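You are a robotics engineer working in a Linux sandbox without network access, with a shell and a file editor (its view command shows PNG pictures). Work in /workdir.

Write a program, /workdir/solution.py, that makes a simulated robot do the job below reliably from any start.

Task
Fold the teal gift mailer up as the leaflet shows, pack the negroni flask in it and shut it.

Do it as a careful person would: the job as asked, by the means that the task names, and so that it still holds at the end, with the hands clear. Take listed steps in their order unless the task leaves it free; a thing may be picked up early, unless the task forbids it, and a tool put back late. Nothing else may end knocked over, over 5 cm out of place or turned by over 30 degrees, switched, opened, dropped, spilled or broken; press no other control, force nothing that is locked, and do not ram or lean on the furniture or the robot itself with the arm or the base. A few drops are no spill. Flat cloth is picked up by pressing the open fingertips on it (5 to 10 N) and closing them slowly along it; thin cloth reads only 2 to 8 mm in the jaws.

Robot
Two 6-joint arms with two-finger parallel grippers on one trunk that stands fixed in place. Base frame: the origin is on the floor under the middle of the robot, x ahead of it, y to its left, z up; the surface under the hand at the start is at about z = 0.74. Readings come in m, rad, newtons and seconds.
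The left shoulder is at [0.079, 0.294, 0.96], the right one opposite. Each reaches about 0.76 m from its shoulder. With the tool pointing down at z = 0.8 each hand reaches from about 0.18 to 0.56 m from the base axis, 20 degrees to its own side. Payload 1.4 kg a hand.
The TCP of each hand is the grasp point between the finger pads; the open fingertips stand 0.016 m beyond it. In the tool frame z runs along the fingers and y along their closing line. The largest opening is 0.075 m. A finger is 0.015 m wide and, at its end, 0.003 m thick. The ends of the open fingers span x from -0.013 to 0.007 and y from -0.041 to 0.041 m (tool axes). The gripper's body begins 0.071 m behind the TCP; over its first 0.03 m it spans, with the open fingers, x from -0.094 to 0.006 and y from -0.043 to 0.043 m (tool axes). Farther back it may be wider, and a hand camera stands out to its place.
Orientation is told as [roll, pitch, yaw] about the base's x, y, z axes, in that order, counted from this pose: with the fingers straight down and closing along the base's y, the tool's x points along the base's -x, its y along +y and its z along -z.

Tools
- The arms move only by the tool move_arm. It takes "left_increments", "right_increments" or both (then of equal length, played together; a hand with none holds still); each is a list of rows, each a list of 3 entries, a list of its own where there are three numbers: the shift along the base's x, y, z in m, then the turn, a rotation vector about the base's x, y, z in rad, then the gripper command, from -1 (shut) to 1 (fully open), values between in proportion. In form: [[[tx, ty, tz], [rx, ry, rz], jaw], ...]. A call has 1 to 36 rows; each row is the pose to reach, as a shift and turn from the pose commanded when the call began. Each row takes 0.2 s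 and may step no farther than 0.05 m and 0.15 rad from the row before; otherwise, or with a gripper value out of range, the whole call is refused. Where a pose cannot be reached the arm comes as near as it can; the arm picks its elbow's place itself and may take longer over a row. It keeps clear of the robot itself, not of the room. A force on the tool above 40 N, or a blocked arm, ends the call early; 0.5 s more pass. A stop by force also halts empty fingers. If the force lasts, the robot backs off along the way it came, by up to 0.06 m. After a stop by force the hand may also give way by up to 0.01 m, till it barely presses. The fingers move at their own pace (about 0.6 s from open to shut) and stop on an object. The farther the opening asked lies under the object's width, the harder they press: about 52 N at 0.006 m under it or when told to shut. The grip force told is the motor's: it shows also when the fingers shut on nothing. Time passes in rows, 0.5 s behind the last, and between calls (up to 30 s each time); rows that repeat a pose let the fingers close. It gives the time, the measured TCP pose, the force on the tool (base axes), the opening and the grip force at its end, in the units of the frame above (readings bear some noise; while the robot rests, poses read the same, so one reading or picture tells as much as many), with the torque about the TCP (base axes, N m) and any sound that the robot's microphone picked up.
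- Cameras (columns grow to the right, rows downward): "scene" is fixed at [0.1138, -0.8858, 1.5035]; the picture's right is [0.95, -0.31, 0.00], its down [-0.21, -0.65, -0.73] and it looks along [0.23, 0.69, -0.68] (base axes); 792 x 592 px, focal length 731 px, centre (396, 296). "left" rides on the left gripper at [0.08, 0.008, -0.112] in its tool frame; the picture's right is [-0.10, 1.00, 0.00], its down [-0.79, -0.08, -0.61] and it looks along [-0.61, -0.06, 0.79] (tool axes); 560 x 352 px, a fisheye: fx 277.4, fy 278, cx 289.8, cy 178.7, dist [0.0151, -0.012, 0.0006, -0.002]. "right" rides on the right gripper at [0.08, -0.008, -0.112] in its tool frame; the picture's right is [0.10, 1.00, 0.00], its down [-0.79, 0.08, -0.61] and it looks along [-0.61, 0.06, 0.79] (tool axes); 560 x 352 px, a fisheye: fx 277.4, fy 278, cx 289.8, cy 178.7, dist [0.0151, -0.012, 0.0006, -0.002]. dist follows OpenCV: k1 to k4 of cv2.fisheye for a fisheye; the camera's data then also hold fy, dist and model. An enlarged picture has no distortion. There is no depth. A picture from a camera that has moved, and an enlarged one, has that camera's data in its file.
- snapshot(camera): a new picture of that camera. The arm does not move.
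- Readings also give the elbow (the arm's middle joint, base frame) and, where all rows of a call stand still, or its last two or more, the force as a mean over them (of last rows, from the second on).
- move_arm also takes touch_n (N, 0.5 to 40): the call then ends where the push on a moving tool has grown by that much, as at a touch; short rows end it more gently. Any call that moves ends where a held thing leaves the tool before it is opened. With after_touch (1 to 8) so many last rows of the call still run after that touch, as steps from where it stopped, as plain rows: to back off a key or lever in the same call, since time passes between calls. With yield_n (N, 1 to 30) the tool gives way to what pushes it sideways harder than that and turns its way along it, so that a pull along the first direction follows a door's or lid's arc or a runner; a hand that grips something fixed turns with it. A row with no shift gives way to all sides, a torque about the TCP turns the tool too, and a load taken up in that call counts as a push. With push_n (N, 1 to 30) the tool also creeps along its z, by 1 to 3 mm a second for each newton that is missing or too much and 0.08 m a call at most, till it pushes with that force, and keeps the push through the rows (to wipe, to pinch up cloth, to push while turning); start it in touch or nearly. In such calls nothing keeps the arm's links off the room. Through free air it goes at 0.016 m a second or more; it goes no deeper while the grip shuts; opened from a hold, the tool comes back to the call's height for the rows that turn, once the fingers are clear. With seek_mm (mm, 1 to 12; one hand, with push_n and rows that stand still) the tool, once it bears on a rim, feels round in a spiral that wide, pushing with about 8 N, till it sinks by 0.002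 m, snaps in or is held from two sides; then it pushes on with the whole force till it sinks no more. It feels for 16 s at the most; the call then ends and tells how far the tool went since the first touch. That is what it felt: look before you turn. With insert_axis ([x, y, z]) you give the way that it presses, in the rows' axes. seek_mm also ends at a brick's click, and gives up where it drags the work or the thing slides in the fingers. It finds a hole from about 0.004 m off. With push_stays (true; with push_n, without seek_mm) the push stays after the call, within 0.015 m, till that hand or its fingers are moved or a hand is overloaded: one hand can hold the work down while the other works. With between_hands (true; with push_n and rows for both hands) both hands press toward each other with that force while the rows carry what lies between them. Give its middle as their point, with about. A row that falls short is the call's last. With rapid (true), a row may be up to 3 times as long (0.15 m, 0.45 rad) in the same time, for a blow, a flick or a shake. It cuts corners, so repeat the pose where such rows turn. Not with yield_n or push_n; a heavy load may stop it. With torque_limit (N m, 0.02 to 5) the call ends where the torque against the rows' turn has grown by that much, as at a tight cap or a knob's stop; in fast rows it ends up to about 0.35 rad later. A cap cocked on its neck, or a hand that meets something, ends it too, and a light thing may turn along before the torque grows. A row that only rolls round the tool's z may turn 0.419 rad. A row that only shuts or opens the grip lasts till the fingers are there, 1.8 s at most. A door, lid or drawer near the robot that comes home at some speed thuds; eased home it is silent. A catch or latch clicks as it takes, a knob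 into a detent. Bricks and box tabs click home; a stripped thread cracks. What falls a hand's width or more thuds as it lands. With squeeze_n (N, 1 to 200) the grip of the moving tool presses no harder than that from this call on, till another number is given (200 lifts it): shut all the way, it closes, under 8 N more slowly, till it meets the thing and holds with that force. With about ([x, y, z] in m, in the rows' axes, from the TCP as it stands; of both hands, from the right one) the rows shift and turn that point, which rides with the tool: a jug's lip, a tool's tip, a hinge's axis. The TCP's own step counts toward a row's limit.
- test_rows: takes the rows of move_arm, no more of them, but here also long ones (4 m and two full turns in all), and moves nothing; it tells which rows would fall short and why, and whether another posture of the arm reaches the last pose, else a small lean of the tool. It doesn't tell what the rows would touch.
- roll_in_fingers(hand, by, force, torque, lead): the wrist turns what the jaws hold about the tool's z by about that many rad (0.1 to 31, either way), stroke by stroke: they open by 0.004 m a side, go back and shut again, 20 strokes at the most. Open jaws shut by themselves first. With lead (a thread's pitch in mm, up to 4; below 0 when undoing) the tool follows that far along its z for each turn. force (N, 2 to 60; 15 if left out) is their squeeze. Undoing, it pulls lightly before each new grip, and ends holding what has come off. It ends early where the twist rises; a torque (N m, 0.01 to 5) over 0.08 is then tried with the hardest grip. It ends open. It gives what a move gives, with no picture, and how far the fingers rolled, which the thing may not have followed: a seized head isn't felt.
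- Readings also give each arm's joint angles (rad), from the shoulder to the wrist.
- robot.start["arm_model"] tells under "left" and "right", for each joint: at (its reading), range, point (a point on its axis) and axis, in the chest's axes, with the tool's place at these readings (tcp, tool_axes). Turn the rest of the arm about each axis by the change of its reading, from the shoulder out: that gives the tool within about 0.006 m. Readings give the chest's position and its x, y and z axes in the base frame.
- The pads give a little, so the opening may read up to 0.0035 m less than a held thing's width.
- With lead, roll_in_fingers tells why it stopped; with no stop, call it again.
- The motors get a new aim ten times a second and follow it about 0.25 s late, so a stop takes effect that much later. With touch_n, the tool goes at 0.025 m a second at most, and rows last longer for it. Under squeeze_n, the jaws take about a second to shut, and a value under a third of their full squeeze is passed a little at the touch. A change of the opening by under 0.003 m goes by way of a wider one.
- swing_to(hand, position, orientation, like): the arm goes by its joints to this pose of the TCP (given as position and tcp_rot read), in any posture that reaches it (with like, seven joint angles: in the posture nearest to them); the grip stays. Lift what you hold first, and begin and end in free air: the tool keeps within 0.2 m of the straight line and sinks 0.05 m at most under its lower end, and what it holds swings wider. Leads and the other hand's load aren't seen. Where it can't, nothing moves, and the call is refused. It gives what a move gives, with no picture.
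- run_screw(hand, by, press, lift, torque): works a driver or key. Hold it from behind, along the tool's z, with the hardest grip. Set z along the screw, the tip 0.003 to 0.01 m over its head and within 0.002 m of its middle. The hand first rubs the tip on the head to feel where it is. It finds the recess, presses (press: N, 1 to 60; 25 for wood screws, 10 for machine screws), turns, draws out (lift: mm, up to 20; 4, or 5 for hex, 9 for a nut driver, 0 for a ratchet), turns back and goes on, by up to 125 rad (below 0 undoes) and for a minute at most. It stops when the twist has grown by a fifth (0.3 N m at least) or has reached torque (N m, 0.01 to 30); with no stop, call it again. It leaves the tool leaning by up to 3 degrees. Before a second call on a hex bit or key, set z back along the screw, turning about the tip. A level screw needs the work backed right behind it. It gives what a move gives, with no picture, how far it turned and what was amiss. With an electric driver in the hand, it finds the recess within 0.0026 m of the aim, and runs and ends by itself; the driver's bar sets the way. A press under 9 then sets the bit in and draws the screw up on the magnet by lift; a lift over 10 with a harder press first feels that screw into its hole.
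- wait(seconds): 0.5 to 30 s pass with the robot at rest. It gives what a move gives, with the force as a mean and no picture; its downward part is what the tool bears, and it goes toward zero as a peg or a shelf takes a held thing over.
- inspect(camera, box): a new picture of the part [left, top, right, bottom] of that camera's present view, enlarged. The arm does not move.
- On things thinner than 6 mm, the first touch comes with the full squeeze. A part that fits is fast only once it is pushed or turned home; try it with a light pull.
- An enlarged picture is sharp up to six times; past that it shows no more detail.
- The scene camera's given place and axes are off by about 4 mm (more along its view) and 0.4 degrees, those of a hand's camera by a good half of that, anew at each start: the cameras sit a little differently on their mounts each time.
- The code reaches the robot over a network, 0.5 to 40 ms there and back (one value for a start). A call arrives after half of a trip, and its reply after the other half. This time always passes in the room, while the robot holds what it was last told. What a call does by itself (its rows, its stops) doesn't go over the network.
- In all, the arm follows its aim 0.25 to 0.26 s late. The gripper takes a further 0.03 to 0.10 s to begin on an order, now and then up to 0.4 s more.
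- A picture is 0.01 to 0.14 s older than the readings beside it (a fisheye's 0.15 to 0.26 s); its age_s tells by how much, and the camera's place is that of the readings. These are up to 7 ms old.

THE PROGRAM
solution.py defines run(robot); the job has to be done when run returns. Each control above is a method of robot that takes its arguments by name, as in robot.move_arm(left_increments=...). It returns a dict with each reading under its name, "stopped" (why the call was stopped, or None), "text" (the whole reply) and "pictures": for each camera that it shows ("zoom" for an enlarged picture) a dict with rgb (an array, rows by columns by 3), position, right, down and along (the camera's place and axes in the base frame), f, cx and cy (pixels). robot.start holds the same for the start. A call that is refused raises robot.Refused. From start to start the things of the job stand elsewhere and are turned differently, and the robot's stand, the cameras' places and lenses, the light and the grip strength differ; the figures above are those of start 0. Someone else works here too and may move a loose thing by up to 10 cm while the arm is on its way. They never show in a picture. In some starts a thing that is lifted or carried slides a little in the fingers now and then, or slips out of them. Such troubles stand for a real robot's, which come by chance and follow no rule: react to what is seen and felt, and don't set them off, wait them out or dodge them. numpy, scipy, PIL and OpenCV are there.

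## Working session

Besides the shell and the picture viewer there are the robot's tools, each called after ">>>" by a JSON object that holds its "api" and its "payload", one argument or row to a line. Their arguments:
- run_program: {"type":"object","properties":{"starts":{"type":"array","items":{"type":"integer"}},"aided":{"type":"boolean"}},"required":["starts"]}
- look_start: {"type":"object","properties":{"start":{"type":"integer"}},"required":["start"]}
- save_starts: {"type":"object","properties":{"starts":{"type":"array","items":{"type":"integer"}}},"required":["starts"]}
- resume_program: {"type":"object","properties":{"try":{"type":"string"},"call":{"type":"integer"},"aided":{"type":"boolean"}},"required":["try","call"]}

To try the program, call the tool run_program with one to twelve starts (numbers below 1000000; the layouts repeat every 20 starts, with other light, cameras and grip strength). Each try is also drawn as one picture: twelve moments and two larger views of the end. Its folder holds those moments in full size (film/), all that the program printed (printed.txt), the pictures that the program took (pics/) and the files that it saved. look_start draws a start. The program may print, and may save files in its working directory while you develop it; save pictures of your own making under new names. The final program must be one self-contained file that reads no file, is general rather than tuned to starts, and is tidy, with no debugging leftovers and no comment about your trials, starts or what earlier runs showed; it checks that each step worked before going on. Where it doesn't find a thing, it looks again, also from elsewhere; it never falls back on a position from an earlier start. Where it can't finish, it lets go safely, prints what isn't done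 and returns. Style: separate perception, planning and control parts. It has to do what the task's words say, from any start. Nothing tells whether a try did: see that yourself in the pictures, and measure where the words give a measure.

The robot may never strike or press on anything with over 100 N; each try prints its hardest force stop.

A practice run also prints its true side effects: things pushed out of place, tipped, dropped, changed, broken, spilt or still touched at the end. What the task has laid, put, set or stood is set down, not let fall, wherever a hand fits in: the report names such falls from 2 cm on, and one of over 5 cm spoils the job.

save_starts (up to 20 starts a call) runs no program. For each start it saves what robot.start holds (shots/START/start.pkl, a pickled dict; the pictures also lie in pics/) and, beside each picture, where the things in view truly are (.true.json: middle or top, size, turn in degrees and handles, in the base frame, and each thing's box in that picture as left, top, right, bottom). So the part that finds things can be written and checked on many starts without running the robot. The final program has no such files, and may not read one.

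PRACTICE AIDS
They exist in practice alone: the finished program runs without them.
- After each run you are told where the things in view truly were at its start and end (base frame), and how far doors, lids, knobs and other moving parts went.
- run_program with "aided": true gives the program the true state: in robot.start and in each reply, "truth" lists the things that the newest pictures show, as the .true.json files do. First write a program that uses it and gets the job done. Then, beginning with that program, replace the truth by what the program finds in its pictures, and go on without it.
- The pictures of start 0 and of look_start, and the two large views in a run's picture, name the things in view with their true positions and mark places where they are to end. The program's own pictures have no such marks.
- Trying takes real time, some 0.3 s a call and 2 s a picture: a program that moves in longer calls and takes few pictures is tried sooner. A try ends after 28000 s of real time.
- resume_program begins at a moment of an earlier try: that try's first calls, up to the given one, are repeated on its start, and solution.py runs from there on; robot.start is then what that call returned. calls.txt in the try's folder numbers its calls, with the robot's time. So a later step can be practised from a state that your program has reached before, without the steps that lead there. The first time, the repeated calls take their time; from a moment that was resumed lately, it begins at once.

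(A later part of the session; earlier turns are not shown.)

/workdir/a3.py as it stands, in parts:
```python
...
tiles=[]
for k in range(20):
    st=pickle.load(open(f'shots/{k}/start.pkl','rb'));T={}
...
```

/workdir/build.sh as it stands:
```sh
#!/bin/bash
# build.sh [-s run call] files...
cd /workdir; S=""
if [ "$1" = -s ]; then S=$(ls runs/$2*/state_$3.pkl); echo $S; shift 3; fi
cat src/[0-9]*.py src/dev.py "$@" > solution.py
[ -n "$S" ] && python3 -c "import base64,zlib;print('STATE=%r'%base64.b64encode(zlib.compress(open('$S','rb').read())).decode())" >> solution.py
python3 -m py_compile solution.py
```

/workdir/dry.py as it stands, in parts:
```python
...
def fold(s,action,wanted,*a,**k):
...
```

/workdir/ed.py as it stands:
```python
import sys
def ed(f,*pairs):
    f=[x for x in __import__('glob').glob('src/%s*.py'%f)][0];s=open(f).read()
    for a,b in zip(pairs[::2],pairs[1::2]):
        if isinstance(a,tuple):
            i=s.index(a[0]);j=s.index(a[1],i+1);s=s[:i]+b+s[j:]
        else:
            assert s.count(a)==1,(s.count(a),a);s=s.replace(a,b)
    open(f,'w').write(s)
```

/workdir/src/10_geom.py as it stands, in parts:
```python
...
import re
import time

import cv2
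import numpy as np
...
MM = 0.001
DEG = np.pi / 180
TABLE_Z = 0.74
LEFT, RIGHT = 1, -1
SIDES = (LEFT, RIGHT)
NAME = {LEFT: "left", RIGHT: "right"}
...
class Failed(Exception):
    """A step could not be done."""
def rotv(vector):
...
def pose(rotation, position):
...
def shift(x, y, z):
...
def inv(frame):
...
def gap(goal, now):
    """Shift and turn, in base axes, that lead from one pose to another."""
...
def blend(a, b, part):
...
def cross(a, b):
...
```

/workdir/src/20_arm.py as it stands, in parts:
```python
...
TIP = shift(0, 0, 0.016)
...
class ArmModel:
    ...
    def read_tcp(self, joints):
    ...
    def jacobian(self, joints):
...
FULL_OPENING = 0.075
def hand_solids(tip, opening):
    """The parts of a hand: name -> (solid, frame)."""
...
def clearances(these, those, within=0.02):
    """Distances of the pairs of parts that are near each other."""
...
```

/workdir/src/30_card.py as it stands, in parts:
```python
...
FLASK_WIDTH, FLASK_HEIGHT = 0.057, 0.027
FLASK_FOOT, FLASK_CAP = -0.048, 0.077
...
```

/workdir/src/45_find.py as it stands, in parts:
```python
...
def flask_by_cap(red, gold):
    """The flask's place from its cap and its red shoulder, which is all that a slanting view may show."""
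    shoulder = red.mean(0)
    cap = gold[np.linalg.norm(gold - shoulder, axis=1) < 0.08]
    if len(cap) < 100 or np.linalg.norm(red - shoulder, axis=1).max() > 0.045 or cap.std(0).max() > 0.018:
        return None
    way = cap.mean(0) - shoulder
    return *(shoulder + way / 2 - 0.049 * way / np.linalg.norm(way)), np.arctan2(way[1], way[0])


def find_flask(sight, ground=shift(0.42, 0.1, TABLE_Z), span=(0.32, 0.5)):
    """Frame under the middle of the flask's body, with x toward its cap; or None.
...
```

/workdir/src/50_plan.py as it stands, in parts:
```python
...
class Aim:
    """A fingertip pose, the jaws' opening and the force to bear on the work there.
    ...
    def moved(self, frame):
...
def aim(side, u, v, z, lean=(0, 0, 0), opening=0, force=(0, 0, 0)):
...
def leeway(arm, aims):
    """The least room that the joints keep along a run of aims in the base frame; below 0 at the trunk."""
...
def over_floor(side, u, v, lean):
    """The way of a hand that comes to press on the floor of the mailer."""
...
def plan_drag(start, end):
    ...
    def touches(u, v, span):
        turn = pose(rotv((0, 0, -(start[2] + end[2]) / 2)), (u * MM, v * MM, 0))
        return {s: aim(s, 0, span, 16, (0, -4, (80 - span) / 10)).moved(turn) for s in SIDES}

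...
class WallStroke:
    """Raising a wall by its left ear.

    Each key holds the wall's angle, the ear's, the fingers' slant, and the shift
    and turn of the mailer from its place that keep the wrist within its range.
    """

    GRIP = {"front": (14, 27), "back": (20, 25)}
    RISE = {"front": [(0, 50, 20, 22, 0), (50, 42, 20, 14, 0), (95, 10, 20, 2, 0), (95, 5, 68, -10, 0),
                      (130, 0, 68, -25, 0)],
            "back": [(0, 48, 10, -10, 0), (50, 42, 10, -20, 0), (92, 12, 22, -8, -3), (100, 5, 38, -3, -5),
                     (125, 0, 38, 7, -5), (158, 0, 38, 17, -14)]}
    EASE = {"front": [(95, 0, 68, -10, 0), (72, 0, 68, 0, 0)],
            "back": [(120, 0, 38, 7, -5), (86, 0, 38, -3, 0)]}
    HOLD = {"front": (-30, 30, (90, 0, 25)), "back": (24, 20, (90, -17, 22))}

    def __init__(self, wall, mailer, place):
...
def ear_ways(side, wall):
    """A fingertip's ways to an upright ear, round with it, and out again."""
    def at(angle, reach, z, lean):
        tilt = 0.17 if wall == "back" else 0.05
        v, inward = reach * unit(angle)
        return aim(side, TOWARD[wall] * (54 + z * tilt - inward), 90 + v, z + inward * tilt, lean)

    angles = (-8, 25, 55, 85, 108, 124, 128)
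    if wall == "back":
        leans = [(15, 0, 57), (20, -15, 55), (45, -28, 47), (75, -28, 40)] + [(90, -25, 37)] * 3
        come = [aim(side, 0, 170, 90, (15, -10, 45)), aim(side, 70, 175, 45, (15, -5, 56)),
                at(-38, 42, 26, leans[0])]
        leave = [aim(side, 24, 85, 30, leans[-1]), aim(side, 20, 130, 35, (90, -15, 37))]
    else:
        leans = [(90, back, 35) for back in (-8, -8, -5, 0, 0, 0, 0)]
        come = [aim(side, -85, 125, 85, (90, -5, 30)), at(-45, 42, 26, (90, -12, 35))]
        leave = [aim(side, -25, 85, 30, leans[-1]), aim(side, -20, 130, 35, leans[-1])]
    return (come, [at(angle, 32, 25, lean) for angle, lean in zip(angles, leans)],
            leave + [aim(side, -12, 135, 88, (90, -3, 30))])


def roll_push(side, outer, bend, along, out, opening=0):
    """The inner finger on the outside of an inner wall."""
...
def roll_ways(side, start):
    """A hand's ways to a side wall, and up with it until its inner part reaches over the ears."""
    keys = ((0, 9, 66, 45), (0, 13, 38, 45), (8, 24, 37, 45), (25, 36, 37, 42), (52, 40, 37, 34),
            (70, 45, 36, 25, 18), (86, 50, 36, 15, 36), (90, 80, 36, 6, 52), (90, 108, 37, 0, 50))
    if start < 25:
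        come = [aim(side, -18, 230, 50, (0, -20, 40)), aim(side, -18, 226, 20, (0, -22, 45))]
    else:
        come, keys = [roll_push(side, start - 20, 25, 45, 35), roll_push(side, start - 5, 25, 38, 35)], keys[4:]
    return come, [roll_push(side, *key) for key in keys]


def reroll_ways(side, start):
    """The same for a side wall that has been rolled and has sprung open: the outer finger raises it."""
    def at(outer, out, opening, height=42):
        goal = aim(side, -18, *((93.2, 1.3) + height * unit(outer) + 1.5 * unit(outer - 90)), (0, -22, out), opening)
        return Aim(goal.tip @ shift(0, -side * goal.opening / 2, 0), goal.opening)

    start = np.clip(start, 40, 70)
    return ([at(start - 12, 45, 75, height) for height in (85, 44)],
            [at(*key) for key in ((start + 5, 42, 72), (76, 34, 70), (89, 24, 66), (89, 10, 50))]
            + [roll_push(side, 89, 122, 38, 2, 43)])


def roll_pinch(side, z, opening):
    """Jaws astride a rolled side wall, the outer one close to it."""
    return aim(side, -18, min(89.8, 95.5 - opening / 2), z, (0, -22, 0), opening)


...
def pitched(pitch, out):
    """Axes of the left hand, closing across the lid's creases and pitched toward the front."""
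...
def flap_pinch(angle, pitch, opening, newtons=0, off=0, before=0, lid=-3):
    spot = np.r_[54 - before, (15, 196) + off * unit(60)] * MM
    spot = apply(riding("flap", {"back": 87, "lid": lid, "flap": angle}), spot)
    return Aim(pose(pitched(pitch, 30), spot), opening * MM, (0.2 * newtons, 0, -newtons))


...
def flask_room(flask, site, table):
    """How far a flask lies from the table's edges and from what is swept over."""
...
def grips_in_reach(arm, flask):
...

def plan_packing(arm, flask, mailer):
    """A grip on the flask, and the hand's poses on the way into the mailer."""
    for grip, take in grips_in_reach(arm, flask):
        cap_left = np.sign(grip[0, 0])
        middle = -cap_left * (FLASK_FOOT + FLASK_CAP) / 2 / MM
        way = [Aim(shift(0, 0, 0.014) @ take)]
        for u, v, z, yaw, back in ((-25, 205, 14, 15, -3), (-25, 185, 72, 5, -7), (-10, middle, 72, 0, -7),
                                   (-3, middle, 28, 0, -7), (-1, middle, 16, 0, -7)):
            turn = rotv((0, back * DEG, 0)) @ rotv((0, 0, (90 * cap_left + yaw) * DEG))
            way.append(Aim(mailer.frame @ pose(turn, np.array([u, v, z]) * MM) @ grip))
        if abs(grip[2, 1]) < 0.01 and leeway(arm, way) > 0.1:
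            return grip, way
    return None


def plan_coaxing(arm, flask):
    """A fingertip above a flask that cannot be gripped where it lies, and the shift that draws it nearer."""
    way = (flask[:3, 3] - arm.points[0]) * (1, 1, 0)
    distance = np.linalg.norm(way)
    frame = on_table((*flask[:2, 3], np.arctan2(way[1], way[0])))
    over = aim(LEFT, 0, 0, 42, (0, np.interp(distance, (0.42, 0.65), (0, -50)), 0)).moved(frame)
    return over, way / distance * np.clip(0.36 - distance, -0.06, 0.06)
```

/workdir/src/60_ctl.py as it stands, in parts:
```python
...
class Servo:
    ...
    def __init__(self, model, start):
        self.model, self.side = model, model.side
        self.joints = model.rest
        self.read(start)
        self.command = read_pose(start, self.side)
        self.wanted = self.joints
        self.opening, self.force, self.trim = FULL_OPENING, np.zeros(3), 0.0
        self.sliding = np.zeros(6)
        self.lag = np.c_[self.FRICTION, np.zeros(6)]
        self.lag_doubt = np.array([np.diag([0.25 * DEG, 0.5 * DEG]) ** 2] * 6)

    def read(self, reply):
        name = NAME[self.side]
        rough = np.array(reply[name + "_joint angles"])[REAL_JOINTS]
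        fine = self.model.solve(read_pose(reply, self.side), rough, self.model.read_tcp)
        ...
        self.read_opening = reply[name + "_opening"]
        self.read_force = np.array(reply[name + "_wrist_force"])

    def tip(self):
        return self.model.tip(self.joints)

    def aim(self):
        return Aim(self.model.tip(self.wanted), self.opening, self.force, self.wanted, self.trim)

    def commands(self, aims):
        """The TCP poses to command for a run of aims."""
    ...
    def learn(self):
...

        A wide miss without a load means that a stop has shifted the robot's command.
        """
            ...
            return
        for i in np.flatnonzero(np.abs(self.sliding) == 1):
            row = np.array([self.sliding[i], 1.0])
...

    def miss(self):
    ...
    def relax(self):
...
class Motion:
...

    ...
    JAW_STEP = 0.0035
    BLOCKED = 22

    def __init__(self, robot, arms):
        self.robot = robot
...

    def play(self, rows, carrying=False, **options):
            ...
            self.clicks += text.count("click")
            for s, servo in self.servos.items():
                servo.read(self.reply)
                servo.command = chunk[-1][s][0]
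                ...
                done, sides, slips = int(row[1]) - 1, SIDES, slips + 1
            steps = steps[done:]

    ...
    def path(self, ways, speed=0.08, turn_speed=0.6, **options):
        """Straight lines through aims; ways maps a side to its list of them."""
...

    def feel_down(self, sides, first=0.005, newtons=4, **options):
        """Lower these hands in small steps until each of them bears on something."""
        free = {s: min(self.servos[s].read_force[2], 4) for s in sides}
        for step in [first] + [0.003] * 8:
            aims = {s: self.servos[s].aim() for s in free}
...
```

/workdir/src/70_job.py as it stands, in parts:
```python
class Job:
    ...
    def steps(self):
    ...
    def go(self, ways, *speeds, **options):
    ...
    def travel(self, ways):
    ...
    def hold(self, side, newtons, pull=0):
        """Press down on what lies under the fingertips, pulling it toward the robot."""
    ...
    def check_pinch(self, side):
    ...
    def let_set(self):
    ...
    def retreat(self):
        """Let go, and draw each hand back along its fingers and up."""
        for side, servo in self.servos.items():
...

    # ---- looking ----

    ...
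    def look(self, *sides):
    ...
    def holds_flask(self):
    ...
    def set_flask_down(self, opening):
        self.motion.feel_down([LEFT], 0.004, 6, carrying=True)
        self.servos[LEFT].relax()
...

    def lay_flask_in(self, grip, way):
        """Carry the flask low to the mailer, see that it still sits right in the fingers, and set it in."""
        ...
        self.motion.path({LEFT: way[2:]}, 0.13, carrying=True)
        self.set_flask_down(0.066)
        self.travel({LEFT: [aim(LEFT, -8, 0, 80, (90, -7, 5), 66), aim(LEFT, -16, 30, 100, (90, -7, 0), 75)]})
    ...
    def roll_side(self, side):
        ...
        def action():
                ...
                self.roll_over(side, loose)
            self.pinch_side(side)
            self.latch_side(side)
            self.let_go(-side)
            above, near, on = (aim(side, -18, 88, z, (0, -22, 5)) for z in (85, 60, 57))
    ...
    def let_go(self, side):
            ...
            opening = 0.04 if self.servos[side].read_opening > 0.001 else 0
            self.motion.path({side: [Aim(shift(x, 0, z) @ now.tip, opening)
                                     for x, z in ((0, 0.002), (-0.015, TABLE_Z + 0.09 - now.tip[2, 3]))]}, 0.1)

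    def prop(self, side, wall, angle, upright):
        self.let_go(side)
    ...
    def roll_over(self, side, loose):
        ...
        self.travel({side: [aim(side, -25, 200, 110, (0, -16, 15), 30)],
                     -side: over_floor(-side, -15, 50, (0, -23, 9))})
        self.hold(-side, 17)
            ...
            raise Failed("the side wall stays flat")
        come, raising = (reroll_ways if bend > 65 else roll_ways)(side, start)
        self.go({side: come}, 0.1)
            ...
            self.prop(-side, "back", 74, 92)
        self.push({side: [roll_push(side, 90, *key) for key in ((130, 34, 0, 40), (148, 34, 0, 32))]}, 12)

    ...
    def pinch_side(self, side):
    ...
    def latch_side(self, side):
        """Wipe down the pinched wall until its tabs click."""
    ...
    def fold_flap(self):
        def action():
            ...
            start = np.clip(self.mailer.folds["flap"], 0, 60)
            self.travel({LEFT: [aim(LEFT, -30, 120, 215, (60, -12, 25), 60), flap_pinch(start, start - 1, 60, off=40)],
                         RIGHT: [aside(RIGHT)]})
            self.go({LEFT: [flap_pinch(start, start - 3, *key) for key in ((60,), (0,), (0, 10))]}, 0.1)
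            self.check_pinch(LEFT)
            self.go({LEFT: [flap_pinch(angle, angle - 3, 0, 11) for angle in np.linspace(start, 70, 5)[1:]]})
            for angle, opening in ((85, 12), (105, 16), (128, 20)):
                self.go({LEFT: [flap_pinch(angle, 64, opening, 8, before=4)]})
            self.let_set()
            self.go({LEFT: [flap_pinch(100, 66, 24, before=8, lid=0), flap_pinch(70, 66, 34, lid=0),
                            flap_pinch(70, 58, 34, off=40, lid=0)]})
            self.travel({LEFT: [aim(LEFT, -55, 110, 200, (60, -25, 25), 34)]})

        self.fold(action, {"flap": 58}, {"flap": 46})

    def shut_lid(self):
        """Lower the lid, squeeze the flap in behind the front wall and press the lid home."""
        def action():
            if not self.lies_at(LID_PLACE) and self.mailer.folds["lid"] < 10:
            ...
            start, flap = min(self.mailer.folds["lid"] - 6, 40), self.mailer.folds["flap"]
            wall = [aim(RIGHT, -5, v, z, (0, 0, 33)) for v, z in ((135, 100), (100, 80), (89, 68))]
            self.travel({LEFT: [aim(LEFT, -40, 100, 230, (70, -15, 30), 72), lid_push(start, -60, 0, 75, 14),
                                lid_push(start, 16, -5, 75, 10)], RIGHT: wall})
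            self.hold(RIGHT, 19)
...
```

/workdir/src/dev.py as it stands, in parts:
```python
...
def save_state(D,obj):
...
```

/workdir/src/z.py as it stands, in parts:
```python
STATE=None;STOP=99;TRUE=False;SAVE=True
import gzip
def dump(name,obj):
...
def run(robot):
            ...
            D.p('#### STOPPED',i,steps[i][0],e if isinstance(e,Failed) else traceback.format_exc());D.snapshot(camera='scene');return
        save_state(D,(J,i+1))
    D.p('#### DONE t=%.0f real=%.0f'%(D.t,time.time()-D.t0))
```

```bash
cd /workdir; cat > e.py <<'EOF'
from ed import ed
ed('45',
("    if len(cap) < 100 or np.linalg.norm(red","    way = cap.mean(0)"),
'''    if len(cap) < 100 or np.percentile(np.linalg.norm(red - shoulder, axis=1), 97) > 0.04:
        return None
    near = np.linalg.norm(cap - np.median(cap, axis=0), axis=1) < 0.028
    if near.mean() < 0.7:
        return None
    cap = cap[near]
''')
ed('50',
"        return {s: aim(s, 0, span, 16, (0, -4, (80 - span) / 10)).moved(turn) for s in SIDES}",
'''        out = {LEFT: 7, RIGHT: (80 - span) / 10} if end[1] > start[1] else {LEFT: 0, RIGHT: 7}
        return {s: aim(s, 0, span, 16, (0, -4, out[s])).moved(turn) for s in SIDES}''',
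'"front": (14, 27)','"front": (13.5, 29)',
"[(0, 50, 20, 22, 0), (50, 42, 20, 14, 0)","[(0, 50, 10, 22, 0), (50, 42, 12, 14, 0)",
'''    angles = (-8, 25, 55, 85, 108, 124, 128)
    if wall == "back":
''','''    angles = (-8, 25, 55, 85, 110, 130, 140) if wall == "back" else (-8, 25, 55, 85, 108, 124, 128)
    if wall == "back":
''',
"(90, 80, 36, 6, 52), (90, 108, 37, 0, 50))","(90, 80, 36, 8, 52), (90, 108, 37, 4, 50))",
"roll_push(side, 89, 122, 38, 2, 43)","roll_push(side, 89, 122, 38, 4, 43)",
"95.5 - opening / 2), z, (0, -22, 0), opening)","95.5 - opening / 2), z, (0, -22, opening / 12), opening)",
'''    return Aim(pose(pitched(pitch, 30), spot), opening * MM, (0.2 * newtons, 0, -newtons))
''','''    return Aim(pose(pitched(pitch, 22), spot), opening * MM, (0.25 * newtons, 0, -newtons))


def over_right_wall():
    """The way of the right hand as it comes to hold the mailer down by its side wall."""
    return [aim(RIGHT, -5, v, z, (0, 0, 33)) for v, z in ((135, 100), (100, 80), (89, 68))]
''',
("def plan_packing","def plan_coaxing"),
'''def passes(mailer, aims):
    """Whether a hand that holds the flask keeps clear of the mailer along these aims."""
    solids = mailer.solids()
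    return not any(clearances(hand_solids(blend(a.tip, b.tip, part), FLASK_WIDTH), solids, 0.01)
                   for a, b in zip(aims, aims[1:]) for part in np.linspace(0.1, 1, 8))


def plan_packing(arm, flask, mailer):
    """A grip on the flask, the hand's way low over the table to the mailer, and its way on into it."""
    for grip, take in grips_in_reach(arm, flask):
        def at(u, v, z, yaw=0, back=-7):
            turn = rotv((0, back * DEG, 0)) @ rotv((0, 0, (90 * cap_left + yaw) * DEG))
            return Aim(mailer.frame @ pose(turn, np.array([u, v, z]) * MM) @ grip)

        cap_left = np.sign(grip[0, 0])
        middle = -cap_left * (FLASK_FOOT + FLASK_CAP) / 2 / MM
        high = [at(-25, 185, 72, 5), at(-10, middle, 72), at(-3, middle, 28), at(-1, middle, 16)]
        for detour in ([], [at(100, 215, 14, -90, 0), at(-10, 215, 14, -70, 0)]):
            low = [Aim(shift(0, 0, 0.014) @ take), *detour, at(-25, 205, 14, 15, -3)]
            if abs(grip[2, 1]) < 0.01 and leeway(arm, low + high) > 0.1 and passes(mailer, low):
                return grip, low, high
    return None


''')
ed('60',
'''        self.read_force = np.array(reply[name + "_wrist_force"])
''','''        self.read_force = np.array(reply[name + "_wrist_force"])
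        self.read_torque = np.array(reply[name + "_torque"])

    def felt_command(self):
        """The pose that the robot now commands, judged by where the arm is and how hard it pushes."""
        lever = -self.model.read_tcp(self.joints)[:3, :3] @ TIP[:3, 3]
        load = np.r_[self.read_force, self.read_torque + cross(lever, self.read_force)]
        return self.model.read_tcp(self.joints - self.model.jacobian(self.joints).T @ load / self.STIFFNESS)
''',
"        self.sliding = np.zeros(6)\n","        self.sliding, self.unsure = np.zeros(6), False\n",
('''        A wide miss without a load''',"        for i in np.flatnonzero"),
'''        After a stop, the miss tells instead where the robot's command has got to.
        """
        if self.unsure or np.linalg.norm(self.miss()) > 0.008:
            if np.linalg.norm(self.read_force) < 8:
                self.command, self.unsure = self.model.read_tcp(self.sent + self.joints - self.wanted), False
            return
''',
("            for s, servo in self.servos.items():\n                servo.read(self.reply)","            steps = steps[done:]"),
'''            cut = re.search(r"row (\\d+)", text) if self.reply["stopped"] or "out of reach" in text else None
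            for s, servo in self.servos.items():
                servo.read(self.reply)
                servo.command = chunk[min(int(cut[1]), done) - 1 if cut else -1][s][0]
                if self.reply["stopped"] or NAME[s] + " hand out of reach" in text:
                    servo.command, servo.unsure = servo.felt_command(), True
            if self.reply["stopped"] or "out of reach" in text:
                short = max(map(float, re.findall(r"short by ([\\d.]+) m", text)), default=1.0)
                if cut and not self.reply["stopped"] and short < self.NEAR_ENOUGH:
                    done = int(cut[1])
                elif cut and "left the tool" in text and not carrying and slips < 6:
                    done, sides, slips = int(cut[1]) - 1, SIDES, slips + 1
                else:
                    for servo in self.servos.values():
                        servo.relax()
                    raise Failed("an arm was stopped on its way")
''',
"    BLOCKED = 22\n","    BLOCKED = 22\n    NEAR_ENOUGH = 0.012\n")
ed('70',
('''        """Let go, and draw each hand back''',"    # ---- looking"),
'''        """Set down what is held, let go, and draw each hand back."""
        for servo in self.servos.values():
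            servo.relax()
        with suppress(Failed):
            if self.holds_flask():
                self.set_flask_down(FULL_OPENING)
        for side, servo in self.servos.items():
            tip, opening = servo.tip(), min(max(servo.read_opening + 0.012, servo.opening), FULL_OPENING)
            rise = max(0, TABLE_Z + 0.11 - tip[2, 3])
            for back in (-0.05 * tip[:3, 2], np.array([0.01, side * 0.02, 0.04])):
                way = [shift(*step) @ tip for step in ((0, 0, 0), back, (*back[:2], max(back[2], rise)))]
                with suppress(Failed):
                    self.motion.path({side: [Aim(spot, opening) for spot in way]}, squeeze_n=200)
                    break

''',
"self.motion.feel_down([LEFT], 0.004, 6, carrying=True)","self.motion.feel_down([LEFT], 0.004, 6, 30, carrying=True)",
("    def lay_flask_in","        self.set_flask_down(0.066)"),
'''    def lay_flask_in(self, grip, low, high):
        """Carry the flask low to the mailer, see that it still sits right in the fingers, and set it in."""
        self.motion.path({LEFT: low}, 0.1, carrying=True)
        if not self.holds_flask():
            raise Failed("the flask has slipped out")
        ground = self.servos[LEFT].tip() @ inv(grip)
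        held = find_flask(self.look(LEFT)[0], ground, (0.13, 0.06))
        if held is not None and abs((inv(ground) @ held)[0, 3]) > 0.014:
            self.motion.path({LEFT: low[::-1]}, 0.1, carrying=True)
            raise Failed("the flask has slid in the fingers")
        self.motion.path({LEFT: high}, 0.13, carrying=True)
''',
'''            self.pinch_side(side)
            self.latch_side(side)
''','''            if not loose:
                self.let_go(-side)
            self.pinch_side(side)
            self.latch_side(side)
''',
('''            self.motion.path({side: [Aim(shift(x, 0, z) @ now.tip, opening)''',"    def prop"),
'''            above = shift(-0.015, side * 0.015, TABLE_Z + 0.09 - now.tip[2, 3])
            self.motion.path({side: [Aim(step @ now.tip, opening) for step in (shift(0, 0, 0.002), above)]}, 0.1)

''',
"over_floor(-side, -15, 50, (0, -23, 9))","over_floor(-side, -17, 50, (0, -23, 15))",
"reroll_ways if bend > 65","reroll_ways if bend > 88",
"((130, 34, 0, 40), (148, 34, 0, 32))","((130, 34, 3, 40), (148, 34, 3, 32))",
('''            self.travel({LEFT: [aim(LEFT, -30, 120, 215''','''    def shut_lid'''),
'''            self.travel({LEFT: [aim(LEFT, -30, 120, 215, (60, -12, 25), 60), flap_pinch(start, start - 1, 60, off=40)],
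                         RIGHT: over_right_wall()})
            self.hold(RIGHT, 12)
            self.go({LEFT: [flap_pinch(start, start - 3, *key) for key in ((60,), (0,), (0, 8))]}, 0.1)
            self.check_pinch(LEFT)
            self.go({LEFT: [flap_pinch(angle, angle + lid - 3, 0, 9, lid=lid)
                            for angle, lid in np.linspace((start, -3), (88, -10), 5)[1:]]})
            for angle, pitch, opening, lid in ((102, 68, 12, -10), (116, 64, 16, -8), (132, 64, 20, -5)):
                self.go({LEFT: [flap_pinch(angle, pitch, opening, 8, before=4, lid=lid)]})
            self.let_set()
            self.go({LEFT: [flap_pinch(100, 66, 24, before=8, lid=0), flap_pinch(70, 66, 34, lid=0),
                            flap_pinch(70, 58, 34, off=40, lid=0)]})
            self.travel({LEFT: [aim(LEFT, -55, 110, 200, (60, -25, 25), 34)], RIGHT: over_right_wall()[::-1]})

        self.fold(action, {"flap": 66}, {"flap": 57}, sprung=[{"flap": 42}])

''',
'''            wall = [aim(RIGHT, -5, v, z, (0, 0, 33)) for v, z in ((135, 100), (100, 80), (89, 68))]
''','',"RIGHT: wall})","RIGHT: over_right_wall()})")
ed('60',"def feel_down(self, sides, first=0.005, newtons=4, **options)","def feel_down(self, sides, first=0.005, newtons=4, steps=8, **options)","[0.003] * 8","[0.003] * steps")
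ed('10',"import time\n","import time\nfrom contextlib import suppress\n")
s=open('src/z.py').read()
s=s.replace("            ch={k:v","                FC.append((gap(v.felt_command(),v.command),gap(v.model.read_tcp(v.joints),v.command),v.read_force))\n            ch={k:v").replace("import gzip","FC=[]").replace("        save_state(D,(J,i+1))","        save_state(D,(J,i+1));dump('fc.pkl',FC)")
open('src/z.py','w').write(s)
s=open('dry.py').read().replace("d<.058","d<.05");open('dry.py','w').write(s)
EOF
python3 e.py; ./build.sh; (COR=6 python3 dry.py 0 > /tmp/a; COR=4 python3 dry.py 4 0 4 >/tmp/c) & COR=19 python3 dry.py 19 >/tmp/b;python3 dry.py 18 9 15 >>/tmp/b; wait; cat /tmp/a /tmp/b /tmp/c| cut -c1-170
```

```text
  take pitch 0 roll 0
3 29 self.motion.swing({LEFT: left.moved(middle), RIGHT: right.mo [(((finger, -1, 2), (leaf, 5)), 10)]
7 94 self.travel({side: come}) [((room, 1, 1), 2)]
8 112 self.travel({side: come}) [((motor, (leaf, 14)), 11), ((camera, plate), 12)]
8 121 self.travel({side: come}) [((motor, plate), 16), ((camera, plate), 16)]
8 131 self.swing({s: lookout(s, self.packed).moved(shift(0, 0, ris [((camera, plate), 21)]
9 159 self.go({side: [ear_prop(side, wall, part).pressing(8) for p [(WW, 49)]
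9 163 self.push({side: [roll_push(side, 90, *key) for key in ((130 [(WW, 49)]
9 164 self.push({side: [roll_push(side, 90, *key) for key in ((130 [(WW, 50)]
9 165 self.push({side: [roll_pinch(side, 20, 32), roll_pinch(side, [(WW, 47)]
9 166 self.push({side: [roll_pinch(side, 20, 32), roll_pinch(side, [(WW, 49)]
9 183 self.go({side: [aim(side, u, 89.8, z, (0, -22, 0), opening) [(WW, 46)]
10 191 self.travel({side: [aim(side, -25, 200, 110, (0, -16, 15), 3 [(((1, (finger, 1, 2)), (wing, 1)), 3), (((1, (finger, 1, 2)), lid), 4)]
  take pitch -20 roll 0
12 253 self.go({side: [wing_pinch(side, start, opening) for opening [((camera, (leaf, 14)), 11)]
12 254 self.go(wing_turn(side, self.mailer, place, zip(angles, np.l [((camera, plate), 16)]
14 275 self.travel({LEFT: [aim(LEFT, -55, 110, 200, (60, -25, 25),  [(((-1, (finger, -1, 0)), (outer, -1)), 2), (((-1, (finger, -1, 0)), (top, -1)), 2)]
15 301 self.lift(RIGHT, 60) [(((-1, (finger, -1, 0)), (outer, -1)), 2), (((-1, (finger, -1, 0)), (top, -1)), 2)]
dry done 0 302 516 [ 0. -0.  0.] [378.3  55.5] 87 [(91, 497)]
  take pitch -40 roll 0
2 14 self.go({s: [touches[s]] for s in SIDES}) [(((finger, -1, 2), (leaf, 14)), 12)]
2 21 self.path({s: [Aim(shift(0, 0, -behind[s][2]) @ tip, 0, pull [((camera, plate), 14)]
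3 32 self.motion.swing({LEFT: left.moved(middle), RIGHT: right.mo [(((finger, -1, 2), (leaf, 5)), 8)]
3 33 self.motion.swing({LEFT: left.moved(middle), RIGHT: right.mo [(((finger, -1, 2), (leaf, 5)), 12)]
7 97 self.travel({side: come}) [((room, 1, 1), 3)]
8 115 self.travel({side: come}) [(((wrist, 0), (leaf, 14)), -6), ((rail, (leaf, 14)), -4)]
8 116 self.push({side: around}) [(((wrist, 0), (leaf, 14)), 3), ((motor, (leaf, 14)), 8)]
8 124 self.travel({side: come}) [((camera, plate), 16), ((rail, plate), 18)]
10 194 self.travel({side: [aim(side, -25, 200, 110, (0, -16, 15), 3 [(((1, (finger, 1, 2)), (wing, 1)), 3), (((1, (finger, 1, 2)), lid), 4)]
10 205 self.go({side: come}, 0.1) [((rail, (leaf, 14)), 8)]
10 206 self.push({side: raising}) [((rail, (leaf, 14)), 4)]
10 207 self.push({side: raising}) [((rail, (leaf, 14)), 8)]
  take pitch -30 roll 0
12 255 self.travel({side: [aim(side, -25, 150, 170, (90, -8, 35), 6 [((camera, (leaf, 14)), 5)]
12 256 self.go({side: [wing_pinch(side, start, opening) for opening [((camera, (leaf, 14)), 1)]
12 257 self.go(wing_turn(side, self.mailer, place, zip(angles, np.l [((camera, plate), 14)]
12 258 self.go(wing_turn(side, self.mailer, place, ((140, 0.5), (13 [((camera, plate), 20)]
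14 278 self.travel({LEFT: [aim(LEFT, -55, 110, 200, (60, -25, 25),  [(((-1, (finger, -1, 0)), (outer, -1)), 2), (((-1, (finger, -1, 0)), (top, -1)), 2)]
15 304 self.lift(RIGHT, 60) [(((-1, (finger, -1, 0)), (outer, -1)), 2), (((-1, (finger, -1, 0)), (top, -1)), 2)]
dry done 19 305 525 [  5. -20.   0.] [383.3  35.5] 86 [(132, -118)]
  coax
  take pitch -10 roll 0
  take pitch -10 roll 0
  take pitch -10 roll 0
  take pitch -10 roll 0
  take pitch -10 roll 0
  take pitch -10 roll 0
0 1 self.swing({s: aim(s, *key, 75) for s in SIDES}) [(((finger, -1, 2), (leaf, 14)), 10), (((finger, -1, 2), (leaf, 6)), 12)]
0 2 self.swing({s: aim(s, *key, 75) for s in SIDES}) [(((finger, -1, 2), (leaf, 14)), 6)]
  take pitch -10 roll 0
2 21 self.path({s: [Aim(shift(0, 0, -behind[s][2]) @ tip, 0, pull [(WW, 48)]
2 22 self.path({s: [Aim(shift(0, 0, -behind[s][2]) @ tip, 0, pull [(WW, 49)]
3 32 self.motion.swing({LEFT: left.moved(middle), RIGHT: right.mo [((room, -1, 0), 3)]
3 33 self.motion.swing({LEFT: left.moved(middle), RIGHT: right.mo [(((finger, -1, 2), (leaf, 5)), 10)]
4 50 self.go({LEFT: stroke.ease()}, 0.05, 0.5) [((room, 1, 1), 1)]
dry done 4 52 97 [ 0. -0.  0.] [580. 340.] 180 [(95, 384), (-179, -247)]Traceback (most recent call last):
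  File "/workdir/dry.py", line 66, in <module>
    fn(*a)
    ~~^^^^
  File "/workdir/solution.py", line 1836, in park_flask
    raise Failed("the flask stays in the way")
solution.Failed: the flask stays in the way
```

```bash
cd /workdir; sed -e 's/for k in range(20)/for k in (4,18,19)/; /^Image/d' a3.py > a6.py; cat >> a6.py <<'EOF'
    print([(round(s[0,3]/MM),round(s[1,3]/MM),round(np.arctan2(s[1,0],s[0,0])/DEG),round(flask_room(s,site,TB)/MM)) for s in spots])
EOF
python3 a6.py; ls -d runs/*start18
```

```text
4 [ 0. -0.  0.] [(95, 384), (-179, -247)]
[(560, 340, 0, 26), (560, 360, 0, 26), (580, 340, 0, 26), (580, 340, 180, 25), (580, 360, 0, 28), (580, 360, 180, 28), (600, 340, 0, 26), (600, 340, 180, 26), (600, 360, 0, 29), (600, 360, 180, 29), (560, 340, 150, 24), (560, 340, -30, 26), (620, 340, 0, 29), (620, 340, 180, 29), (620, 360, 0, 31), (620, 360, 180, 31), (580, 340, 150, 28), (580, 340, -30, 29), (540, 360, 0, 14), (640, 320, 0, 31), (640, 320, 180, 25), (640, 300, 0, 20), (560, 360, 30, 12), (640, 340, 0, 41)]
18 [ 20. -80.   0.] [(138, -200)]
[(620, 260, 0, 17), (640, 260, 0, 29), (640, 260, 180, 23), (640, 280, 0, 18), (620, 240, -30, 27), (600, 240, 0, 6), (600, 240, 180, 6), (620, 260, 180, 8), (620, 260, -30, 19), (600, 240, -30, 11), (600, 260, 0, 2), (620, 280, 0, 4), (640, 240, 0, 13), (640, 240, 180, 13), (640, 280, 180, 10), (620, 240, 0, 6), (620, 240, 180, 6), (580, 240, 0, 1), (580, 240, -30, 3), (640, 240, 150, 23), (640, 240, -30, 34), (640, 260, -30, 34), (640, 300, 0, 5), (620, 220, 150, 14)]
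19 [  5. -20.   0.] [(132, -118)]
[(640, 300, 0, 25), (640, 300, 180, 19), (620, 300, 0, 9), (640, 280, 0, 16), (620, 300, 180, 6), (640, 320, 0, 10), (600, 280, -30, 12), (620, 300, 30, 17), (640, 320, 30, 25), (640, 280, -30, 23), (620, 280, 0, -1), (620, 280, 180, -1), (640, 280, 180, 5), (640, 300, 30, 34), (640, 300, -30, 24), (620, 280, -30, 14), (640, 260, 0, 6), (640, 320, 180, 4), (640, 280, 30, 24), (620, 320, 30, 12), (640, 280, 150, 17), (620, 300, -30, 11), (640, 320, -150, 15), (620, 280, -60, 26)]
runs/077_start18
runs/078_start18
```

```bash
cd /workdir; cat > e.py <<'EOF'
from ed import ed
ed('70',"min(flask_room(spots[-1], self.site, self.table), 0.022) - 0.012","min(0.022, *(flask_room(spot, self.site, self.table) for spot in spots)) - 0.012")
EOF
python3 e.py; ./build.sh; python3 dry.py 18 11 11 | cut -c1-150; echo "Job.TRIES=3" > src/t3.py; ./build.sh src/z.py src/t3.py
```

```text
  coax
  take pitch -10 roll 0
  take pitch -30 roll 0
dry done 18 256 444 [ 20. -80.   0.] [398.3   4.5] -94 [(138, -200)]
```

>>> {"api": "run_program", "payload": {
  "starts": [22,23,24,25,26,27,28,32,34,36,38,39],
  "aided": true
}}

```text
start 22: the program ran to its end; ended at 275 s after 177 calls; force stops 0; side effects: none; picture: runs/086_start22/film.png
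truly, at the start (base frame, m): teal gift mailer middle [0.309, -0.126, 0.741], turned -106.0 degrees; negroni flask middle [0.425, 0.216, 0.753], turned -114.0 degrees; teal gift mailer inside top [0.313, -0.127, 0.743], turned -106.0 degrees; teal gift mailer front wall middle [0.231, -0.105, 0.741], turned to 0.0 degrees (shut 90.0, open 0.0); teal gift mailer back wall middle [0.388, -0.148, 0.741], turned to -0.0 degrees (shut 90.0, open 0.0); teal gift mailer right outer wall middle [0.276, -0.243, 0.741], turned to -0.0 degrees (shut 90.0, open 0.0); teal gift mailer right front ear middle [0.201, -0.214, 0.741], turned to -0.0 degrees (shut 90.0, open 0.0); teal gift mailer right back ear middle [0.356, -0.257, 0.741], turned to 0.0 degrees (shut 90.0, open 0.0); teal gift mailer right wall top middle [0.268, -0.273, 0.741], turned to 0.0 degrees (shut 90.0, open 0.0); teal gift mailer left outer wall middle [0.341, -0.01, 0.741], turned to -0.0 degrees (shut 90.0, open 0.0); teal gift mailer left front ear middle [0.262, 0.005, 0.741], turned to -0.0 degrees (shut 90.0, open 0.0); teal gift mailer right inner wall middle [0.26, -0.302, 0.741], turned to 0.0 degrees (shut 90.0, open 0.0); teal gift mailer left back ear middle [0.417, -0.038, 0.741], turned to 0.0 degrees (shut 90.0, open 0.0); teal gift mailer lid middle [0.464, -0.17, 0.741], turned to -0.0 degrees (shut 90.0, open 0.0); teal gift mailer left wall top middle [0.35, 0.02, 0.741], turned to 0.0 degrees (shut 90.0, open 0.0); teal gift mailer right lid wing middle [0.438, -0.268, 0.741], turned to 0.0 degrees (shut 90.0, open 0.0)
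truly, at the end (base frame, m): teal gift mailer middle [0.38, 0.057, 0.742], turned -96.0 degrees; negroni flask middle [0.301, 0.437, 0.753], turned -90.0 degrees; teal gift mailer inside top [0.384, 0.056, 0.743], turned -96.0 degrees; teal gift mailer right front ear middle [0.305, -0.049, 0.766], turned to -1.3 degrees (shut 90.0, open 0.0); teal gift mailer left front ear middle [0.337, 0.175, 0.769], turned to 18.1 degrees (shut 90.0, open 0.0); teal gift mailer right wall top middle [0.363, -0.094, 0.742], turned to 0.7 degrees (shut 90.0, open 0.0); teal gift mailer right inner wall middle [0.36, -0.124, 0.743], turned to 0.8 degrees (shut 90.0, open 0.0); teal gift mailer right outer wall middle [0.366, -0.063, 0.742], turned to 0.2 degrees (shut 90.0, open 0.0); teal gift mailer front wall middle [0.317, 0.064, 0.767], turned to 71.7 degrees (shut 90.0, open 0.0); teal gift mailer left outer wall middle [0.393, 0.177, 0.742], turned to -0.0 degrees (shut 90.0, open 0.0); teal gift mailer left wall top middle [0.396, 0.208, 0.742], turned to 1.1 degrees (shut 90.0, open 0.0); teal gift mailer left inner wall middle [0.4, 0.238, 0.743], turned to 1.0 degrees (shut 90.0, open 0.0); teal gift mailer right back ear middle [0.447, -0.065, 0.742], turned to 1.1 degrees (shut 90.0, open 0.0); teal gift mailer left back ear middle [0.472, 0.161, 0.742], turned to 0.7 degrees (shut 90.0, open 0.0); teal gift mailer back wall middle [0.461, 0.048, 0.742], turned to 0.0 degrees (shut 90.0, open 0.0); teal gift mailer right lid wing middle [0.53, -0.062, 0.742], turned to 1.2 degrees (shut 90.0, open 0.0)
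truly, parts that move: teal gift mailer front wall turns from 90 (shut) to 0 (open) degrees: 0 at the start, 0 to 128.6 on the way, 71.7 at the end; teal gift mailer back wall turns from 90 (shut) to 0 (open) degrees: -0 at the start, -0.3 to 0.3 on the way, 0 at the end; teal gift mailer right outer wall turns from 90 (shut) to 0 (open) degrees: -0 at the start, -0.7 to 3.9 on the way, 0.2 at the end; teal gift mailer right front ear turns from 90 (shut) to 0 (open) degrees: -0 at the start, -4.8 to -0 on the way, -1.3 at the end; teal gift mailer right back ear turns from 90 (shut) to 0 (open) degrees: 0 at the start, 0 to 3.7 on the way, 1.1 at the end; teal gift mailer right wall top turns from 90 (shut) to 0 (open) degrees: 0 at the start, 0 to 1.6 on the way, 0.7 at the end; teal gift mailer left outer wall turns from 90 (shut) to 0 (open) degrees: -0 at the start, -17.3 to 0.3 on the way, -0 at the end; teal gift mailer left front ear turns from 90 (shut) to 0 (open) degrees: -0 at the start, -0 to 49.6 on the way, 18.1 at the end

start 23: the program ran to its end; ended at 239 s after 150 calls; force stops 0; side effects: none; picture: runs/086_start23/film.png
truly, at the start (base frame, m): teal gift mailer middle [0.431, -0.011, 0.741], turned -53.0 degrees; negroni flask middle [0.429, 0.241, 0.753], turned -36.0 degrees; teal gift mailer inside top [0.434, -0.008, 0.743], turned -53.0 degrees; teal gift mailer left inner wall middle [0.322, 0.135, 0.741], turned to 0.0 degrees (shut 90.0, open 0.0); teal gift mailer left wall top middle [0.34, 0.11, 0.741], turned to 0.0 degrees (shut 90.0, open 0.0); teal gift mailer left back ear middle [0.427, 0.128, 0.741], turned to 0.0 degrees (shut 90.0, open 0.0); teal gift mailer left outer wall middle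 [0.359, 0.086, 0.741], turned to -0.0 degrees (shut 90.0, open 0.0); teal gift mailer front wall middle [0.366, -0.06, 0.741], turned to 0.0 degrees (shut 90.0, open 0.0); teal gift mailer left lid wing middle [0.5, 0.168, 0.741], turned to 0.0 degrees (shut 90.0, open 0.0); teal gift mailer left front ear middle [0.299, 0.032, 0.741], turned to -0.0 degrees (shut 90.0, open 0.0); teal gift mailer right front ear middle [0.435, -0.15, 0.741], turned to -0.0 degrees (shut 90.0, open 0.0); teal gift mailer back wall middle [0.497, 0.038, 0.741], turned to -0.0 degrees (shut 90.0, open 0.0); teal gift mailer lid middle [0.56, 0.086, 0.741], turned to -0.0 degrees (shut 90.0, open 0.0); teal gift mailer right outer wall middle [0.504, -0.108, 0.741], turned to -0.0 degrees (shut 90.0, open 0.0); teal gift mailer right wall top middle [0.523, -0.132, 0.741], turned to 0.0 degrees (shut 90.0, open 0.0); teal gift mailer tuck flap middle [0.621, 0.132, 0.741], turned to -0.0 degrees (shut 90.0, open 0.0)
truly, at the end (base frame, m): teal gift mailer middle [0.386, 0.065, 0.742], turned -99.0 degrees; negroni flask middle [0.348, 0.431, 0.753], turned -90.0 degrees; teal gift mailer inside top [0.39, 0.064, 0.743], turned -99.0 degrees; teal gift mailer right front ear middle [0.307, -0.038, 0.766], turned to -1.3 degrees (shut 90.0, open 0.0); teal gift mailer left front ear middle [0.35, 0.184, 0.769], turned to 19.2 degrees (shut 90.0, open 0.0); teal gift mailer right wall top middle [0.362, -0.085, 0.742], turned to 0.7 degrees (shut 90.0, open 0.0); teal gift mailer right outer wall middle [0.367, -0.055, 0.742], turned to 0.4 degrees (shut 90.0, open 0.0); teal gift mailer right inner wall middle [0.358, -0.115, 0.743], turned to 0.9 degrees (shut 90.0, open 0.0);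 teal gift mailer left outer wall middle [0.405, 0.184, 0.742], turned to -0.4 degrees (shut 90.0, open 0.0); teal gift mailer left wall top middle [0.409, 0.215, 0.742], turned to 1.2 degrees (shut 90.0, open 0.0); teal gift mailer left inner wall middle [0.414, 0.245, 0.743], turned to 1.0 degrees (shut 90.0, open 0.0); teal gift mailer front wall middle [0.325, 0.074, 0.768], turned to 73.5 degrees (shut 90.0, open 0.0); teal gift mailer right back ear middle [0.447, -0.06, 0.742], turned to 1.0 degrees (shut 90.0, open 0.0); teal gift mailer left back ear middle [0.483, 0.164, 0.742], turned to 0.8 degrees (shut 90.0, open 0.0); teal gift mailer back wall middle [0.467, 0.052, 0.742], turned to 0.0 degrees (shut 90.0, open 0.0); teal gift mailer right lid wing middle [0.53, -0.061, 0.742], turned to 1.1 degrees (shut 90.0, open 0.0)
truly, parts that move: teal gift mailer left inner wall turns from 90 (shut) to 0 (open) degrees: 0 at the start, 0 to 4.5 on the way, 1 at the end; teal gift mailer left wall top turns from 90 (shut) to 0 (open) degrees: 0 at the start, 0 to 6.6 on the way, 1.2 at the end; teal gift mailer left back ear turns from 90 (shut) to 0 (open) degrees: 0 at the start, 0 to 0.8 on the way, 0.8 at the end; teal gift mailer left outer wall turns from 90 (shut) to 0 (open) degrees: -0 at the start, -14.5 to -0 on the way, -0.4 at the end; teal gift mailer front wall turns from 90 (shut) to 0 (open) degrees: 0 at the start, 0 to 128.8 on the way, 73.5 at the end; teal gift mailer left lid wing turns from 90 (shut) to 0 (open) degrees: 0 at the start, 0 to 1.3 on the way, 1.2 at the end; teal gift mailer left front ear turns from 90 (shut) to 0 (open) degrees: -0 at the start, -0 to 49.9 on the way, 19.2 at the end; teal gift mailer right front ear turns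 from 90 (shut) to 0 (open) degrees: -0 at the start, -4.2 to 0.1 on the way, -1.3 at the end

start 24: the program ran to its end; ended at 280 s after 184 calls; force stops 0; side effects: none; picture: runs/086_start24/film.png
truly, at the start (base frame, m): teal gift mailer middle [0.343, -0.178, 0.741], turned -65.0 degrees; negroni flask middle [0.522, 0.067, 0.753], turned 84.0 degrees; teal gift mailer inside top [0.347, -0.177, 0.743], turned -65.0 degrees; teal gift mailer right front ear middle [0.318, -0.315, 0.741], turned to -0.0 degrees (shut 90.0, open 0.0); teal gift mailer left inner wall middle [0.267, -0.013, 0.741], turned to 0.0 degrees (shut 90.0, open 0.0); teal gift mailer right outer wall middle [0.394, -0.288, 0.741], turned to -0.0 degrees (shut 90.0, open 0.0); teal gift mailer left wall top middle [0.279, -0.041, 0.741], turned to 0.0 degrees (shut 90.0, open 0.0); teal gift mailer right wall top middle [0.407, -0.316, 0.741], turned to 0.0 degrees (shut 90.0, open 0.0); teal gift mailer left outer wall middle [0.292, -0.069, 0.741], turned to -0.0 degrees (shut 90.0, open 0.0); teal gift mailer right inner wall middle [0.42, -0.344, 0.741], turned to 0.0 degrees (shut 90.0, open 0.0); teal gift mailer front wall middle [0.269, -0.212, 0.741], turned to 0.0 degrees (shut 90.0, open 0.0); teal gift mailer left back ear middle [0.368, -0.042, 0.741], turned to 0.0 degrees (shut 90.0, open 0.0); teal gift mailer right back ear middle [0.464, -0.248, 0.741], turned to 0.0 degrees (shut 90.0, open 0.0); teal gift mailer left front ear middle [0.223, -0.109, 0.741], turned to -0.0 degrees (shut 90.0, open 0.0); teal gift mailer left lid wing middle [0.448, -0.018, 0.741], turned to 0.0 degrees (shut 90.0, open 0.0); teal gift mailer back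 wall middle [0.417, -0.144, 0.741], turned to -0.0 degrees (shut 90.0, open 0.0)
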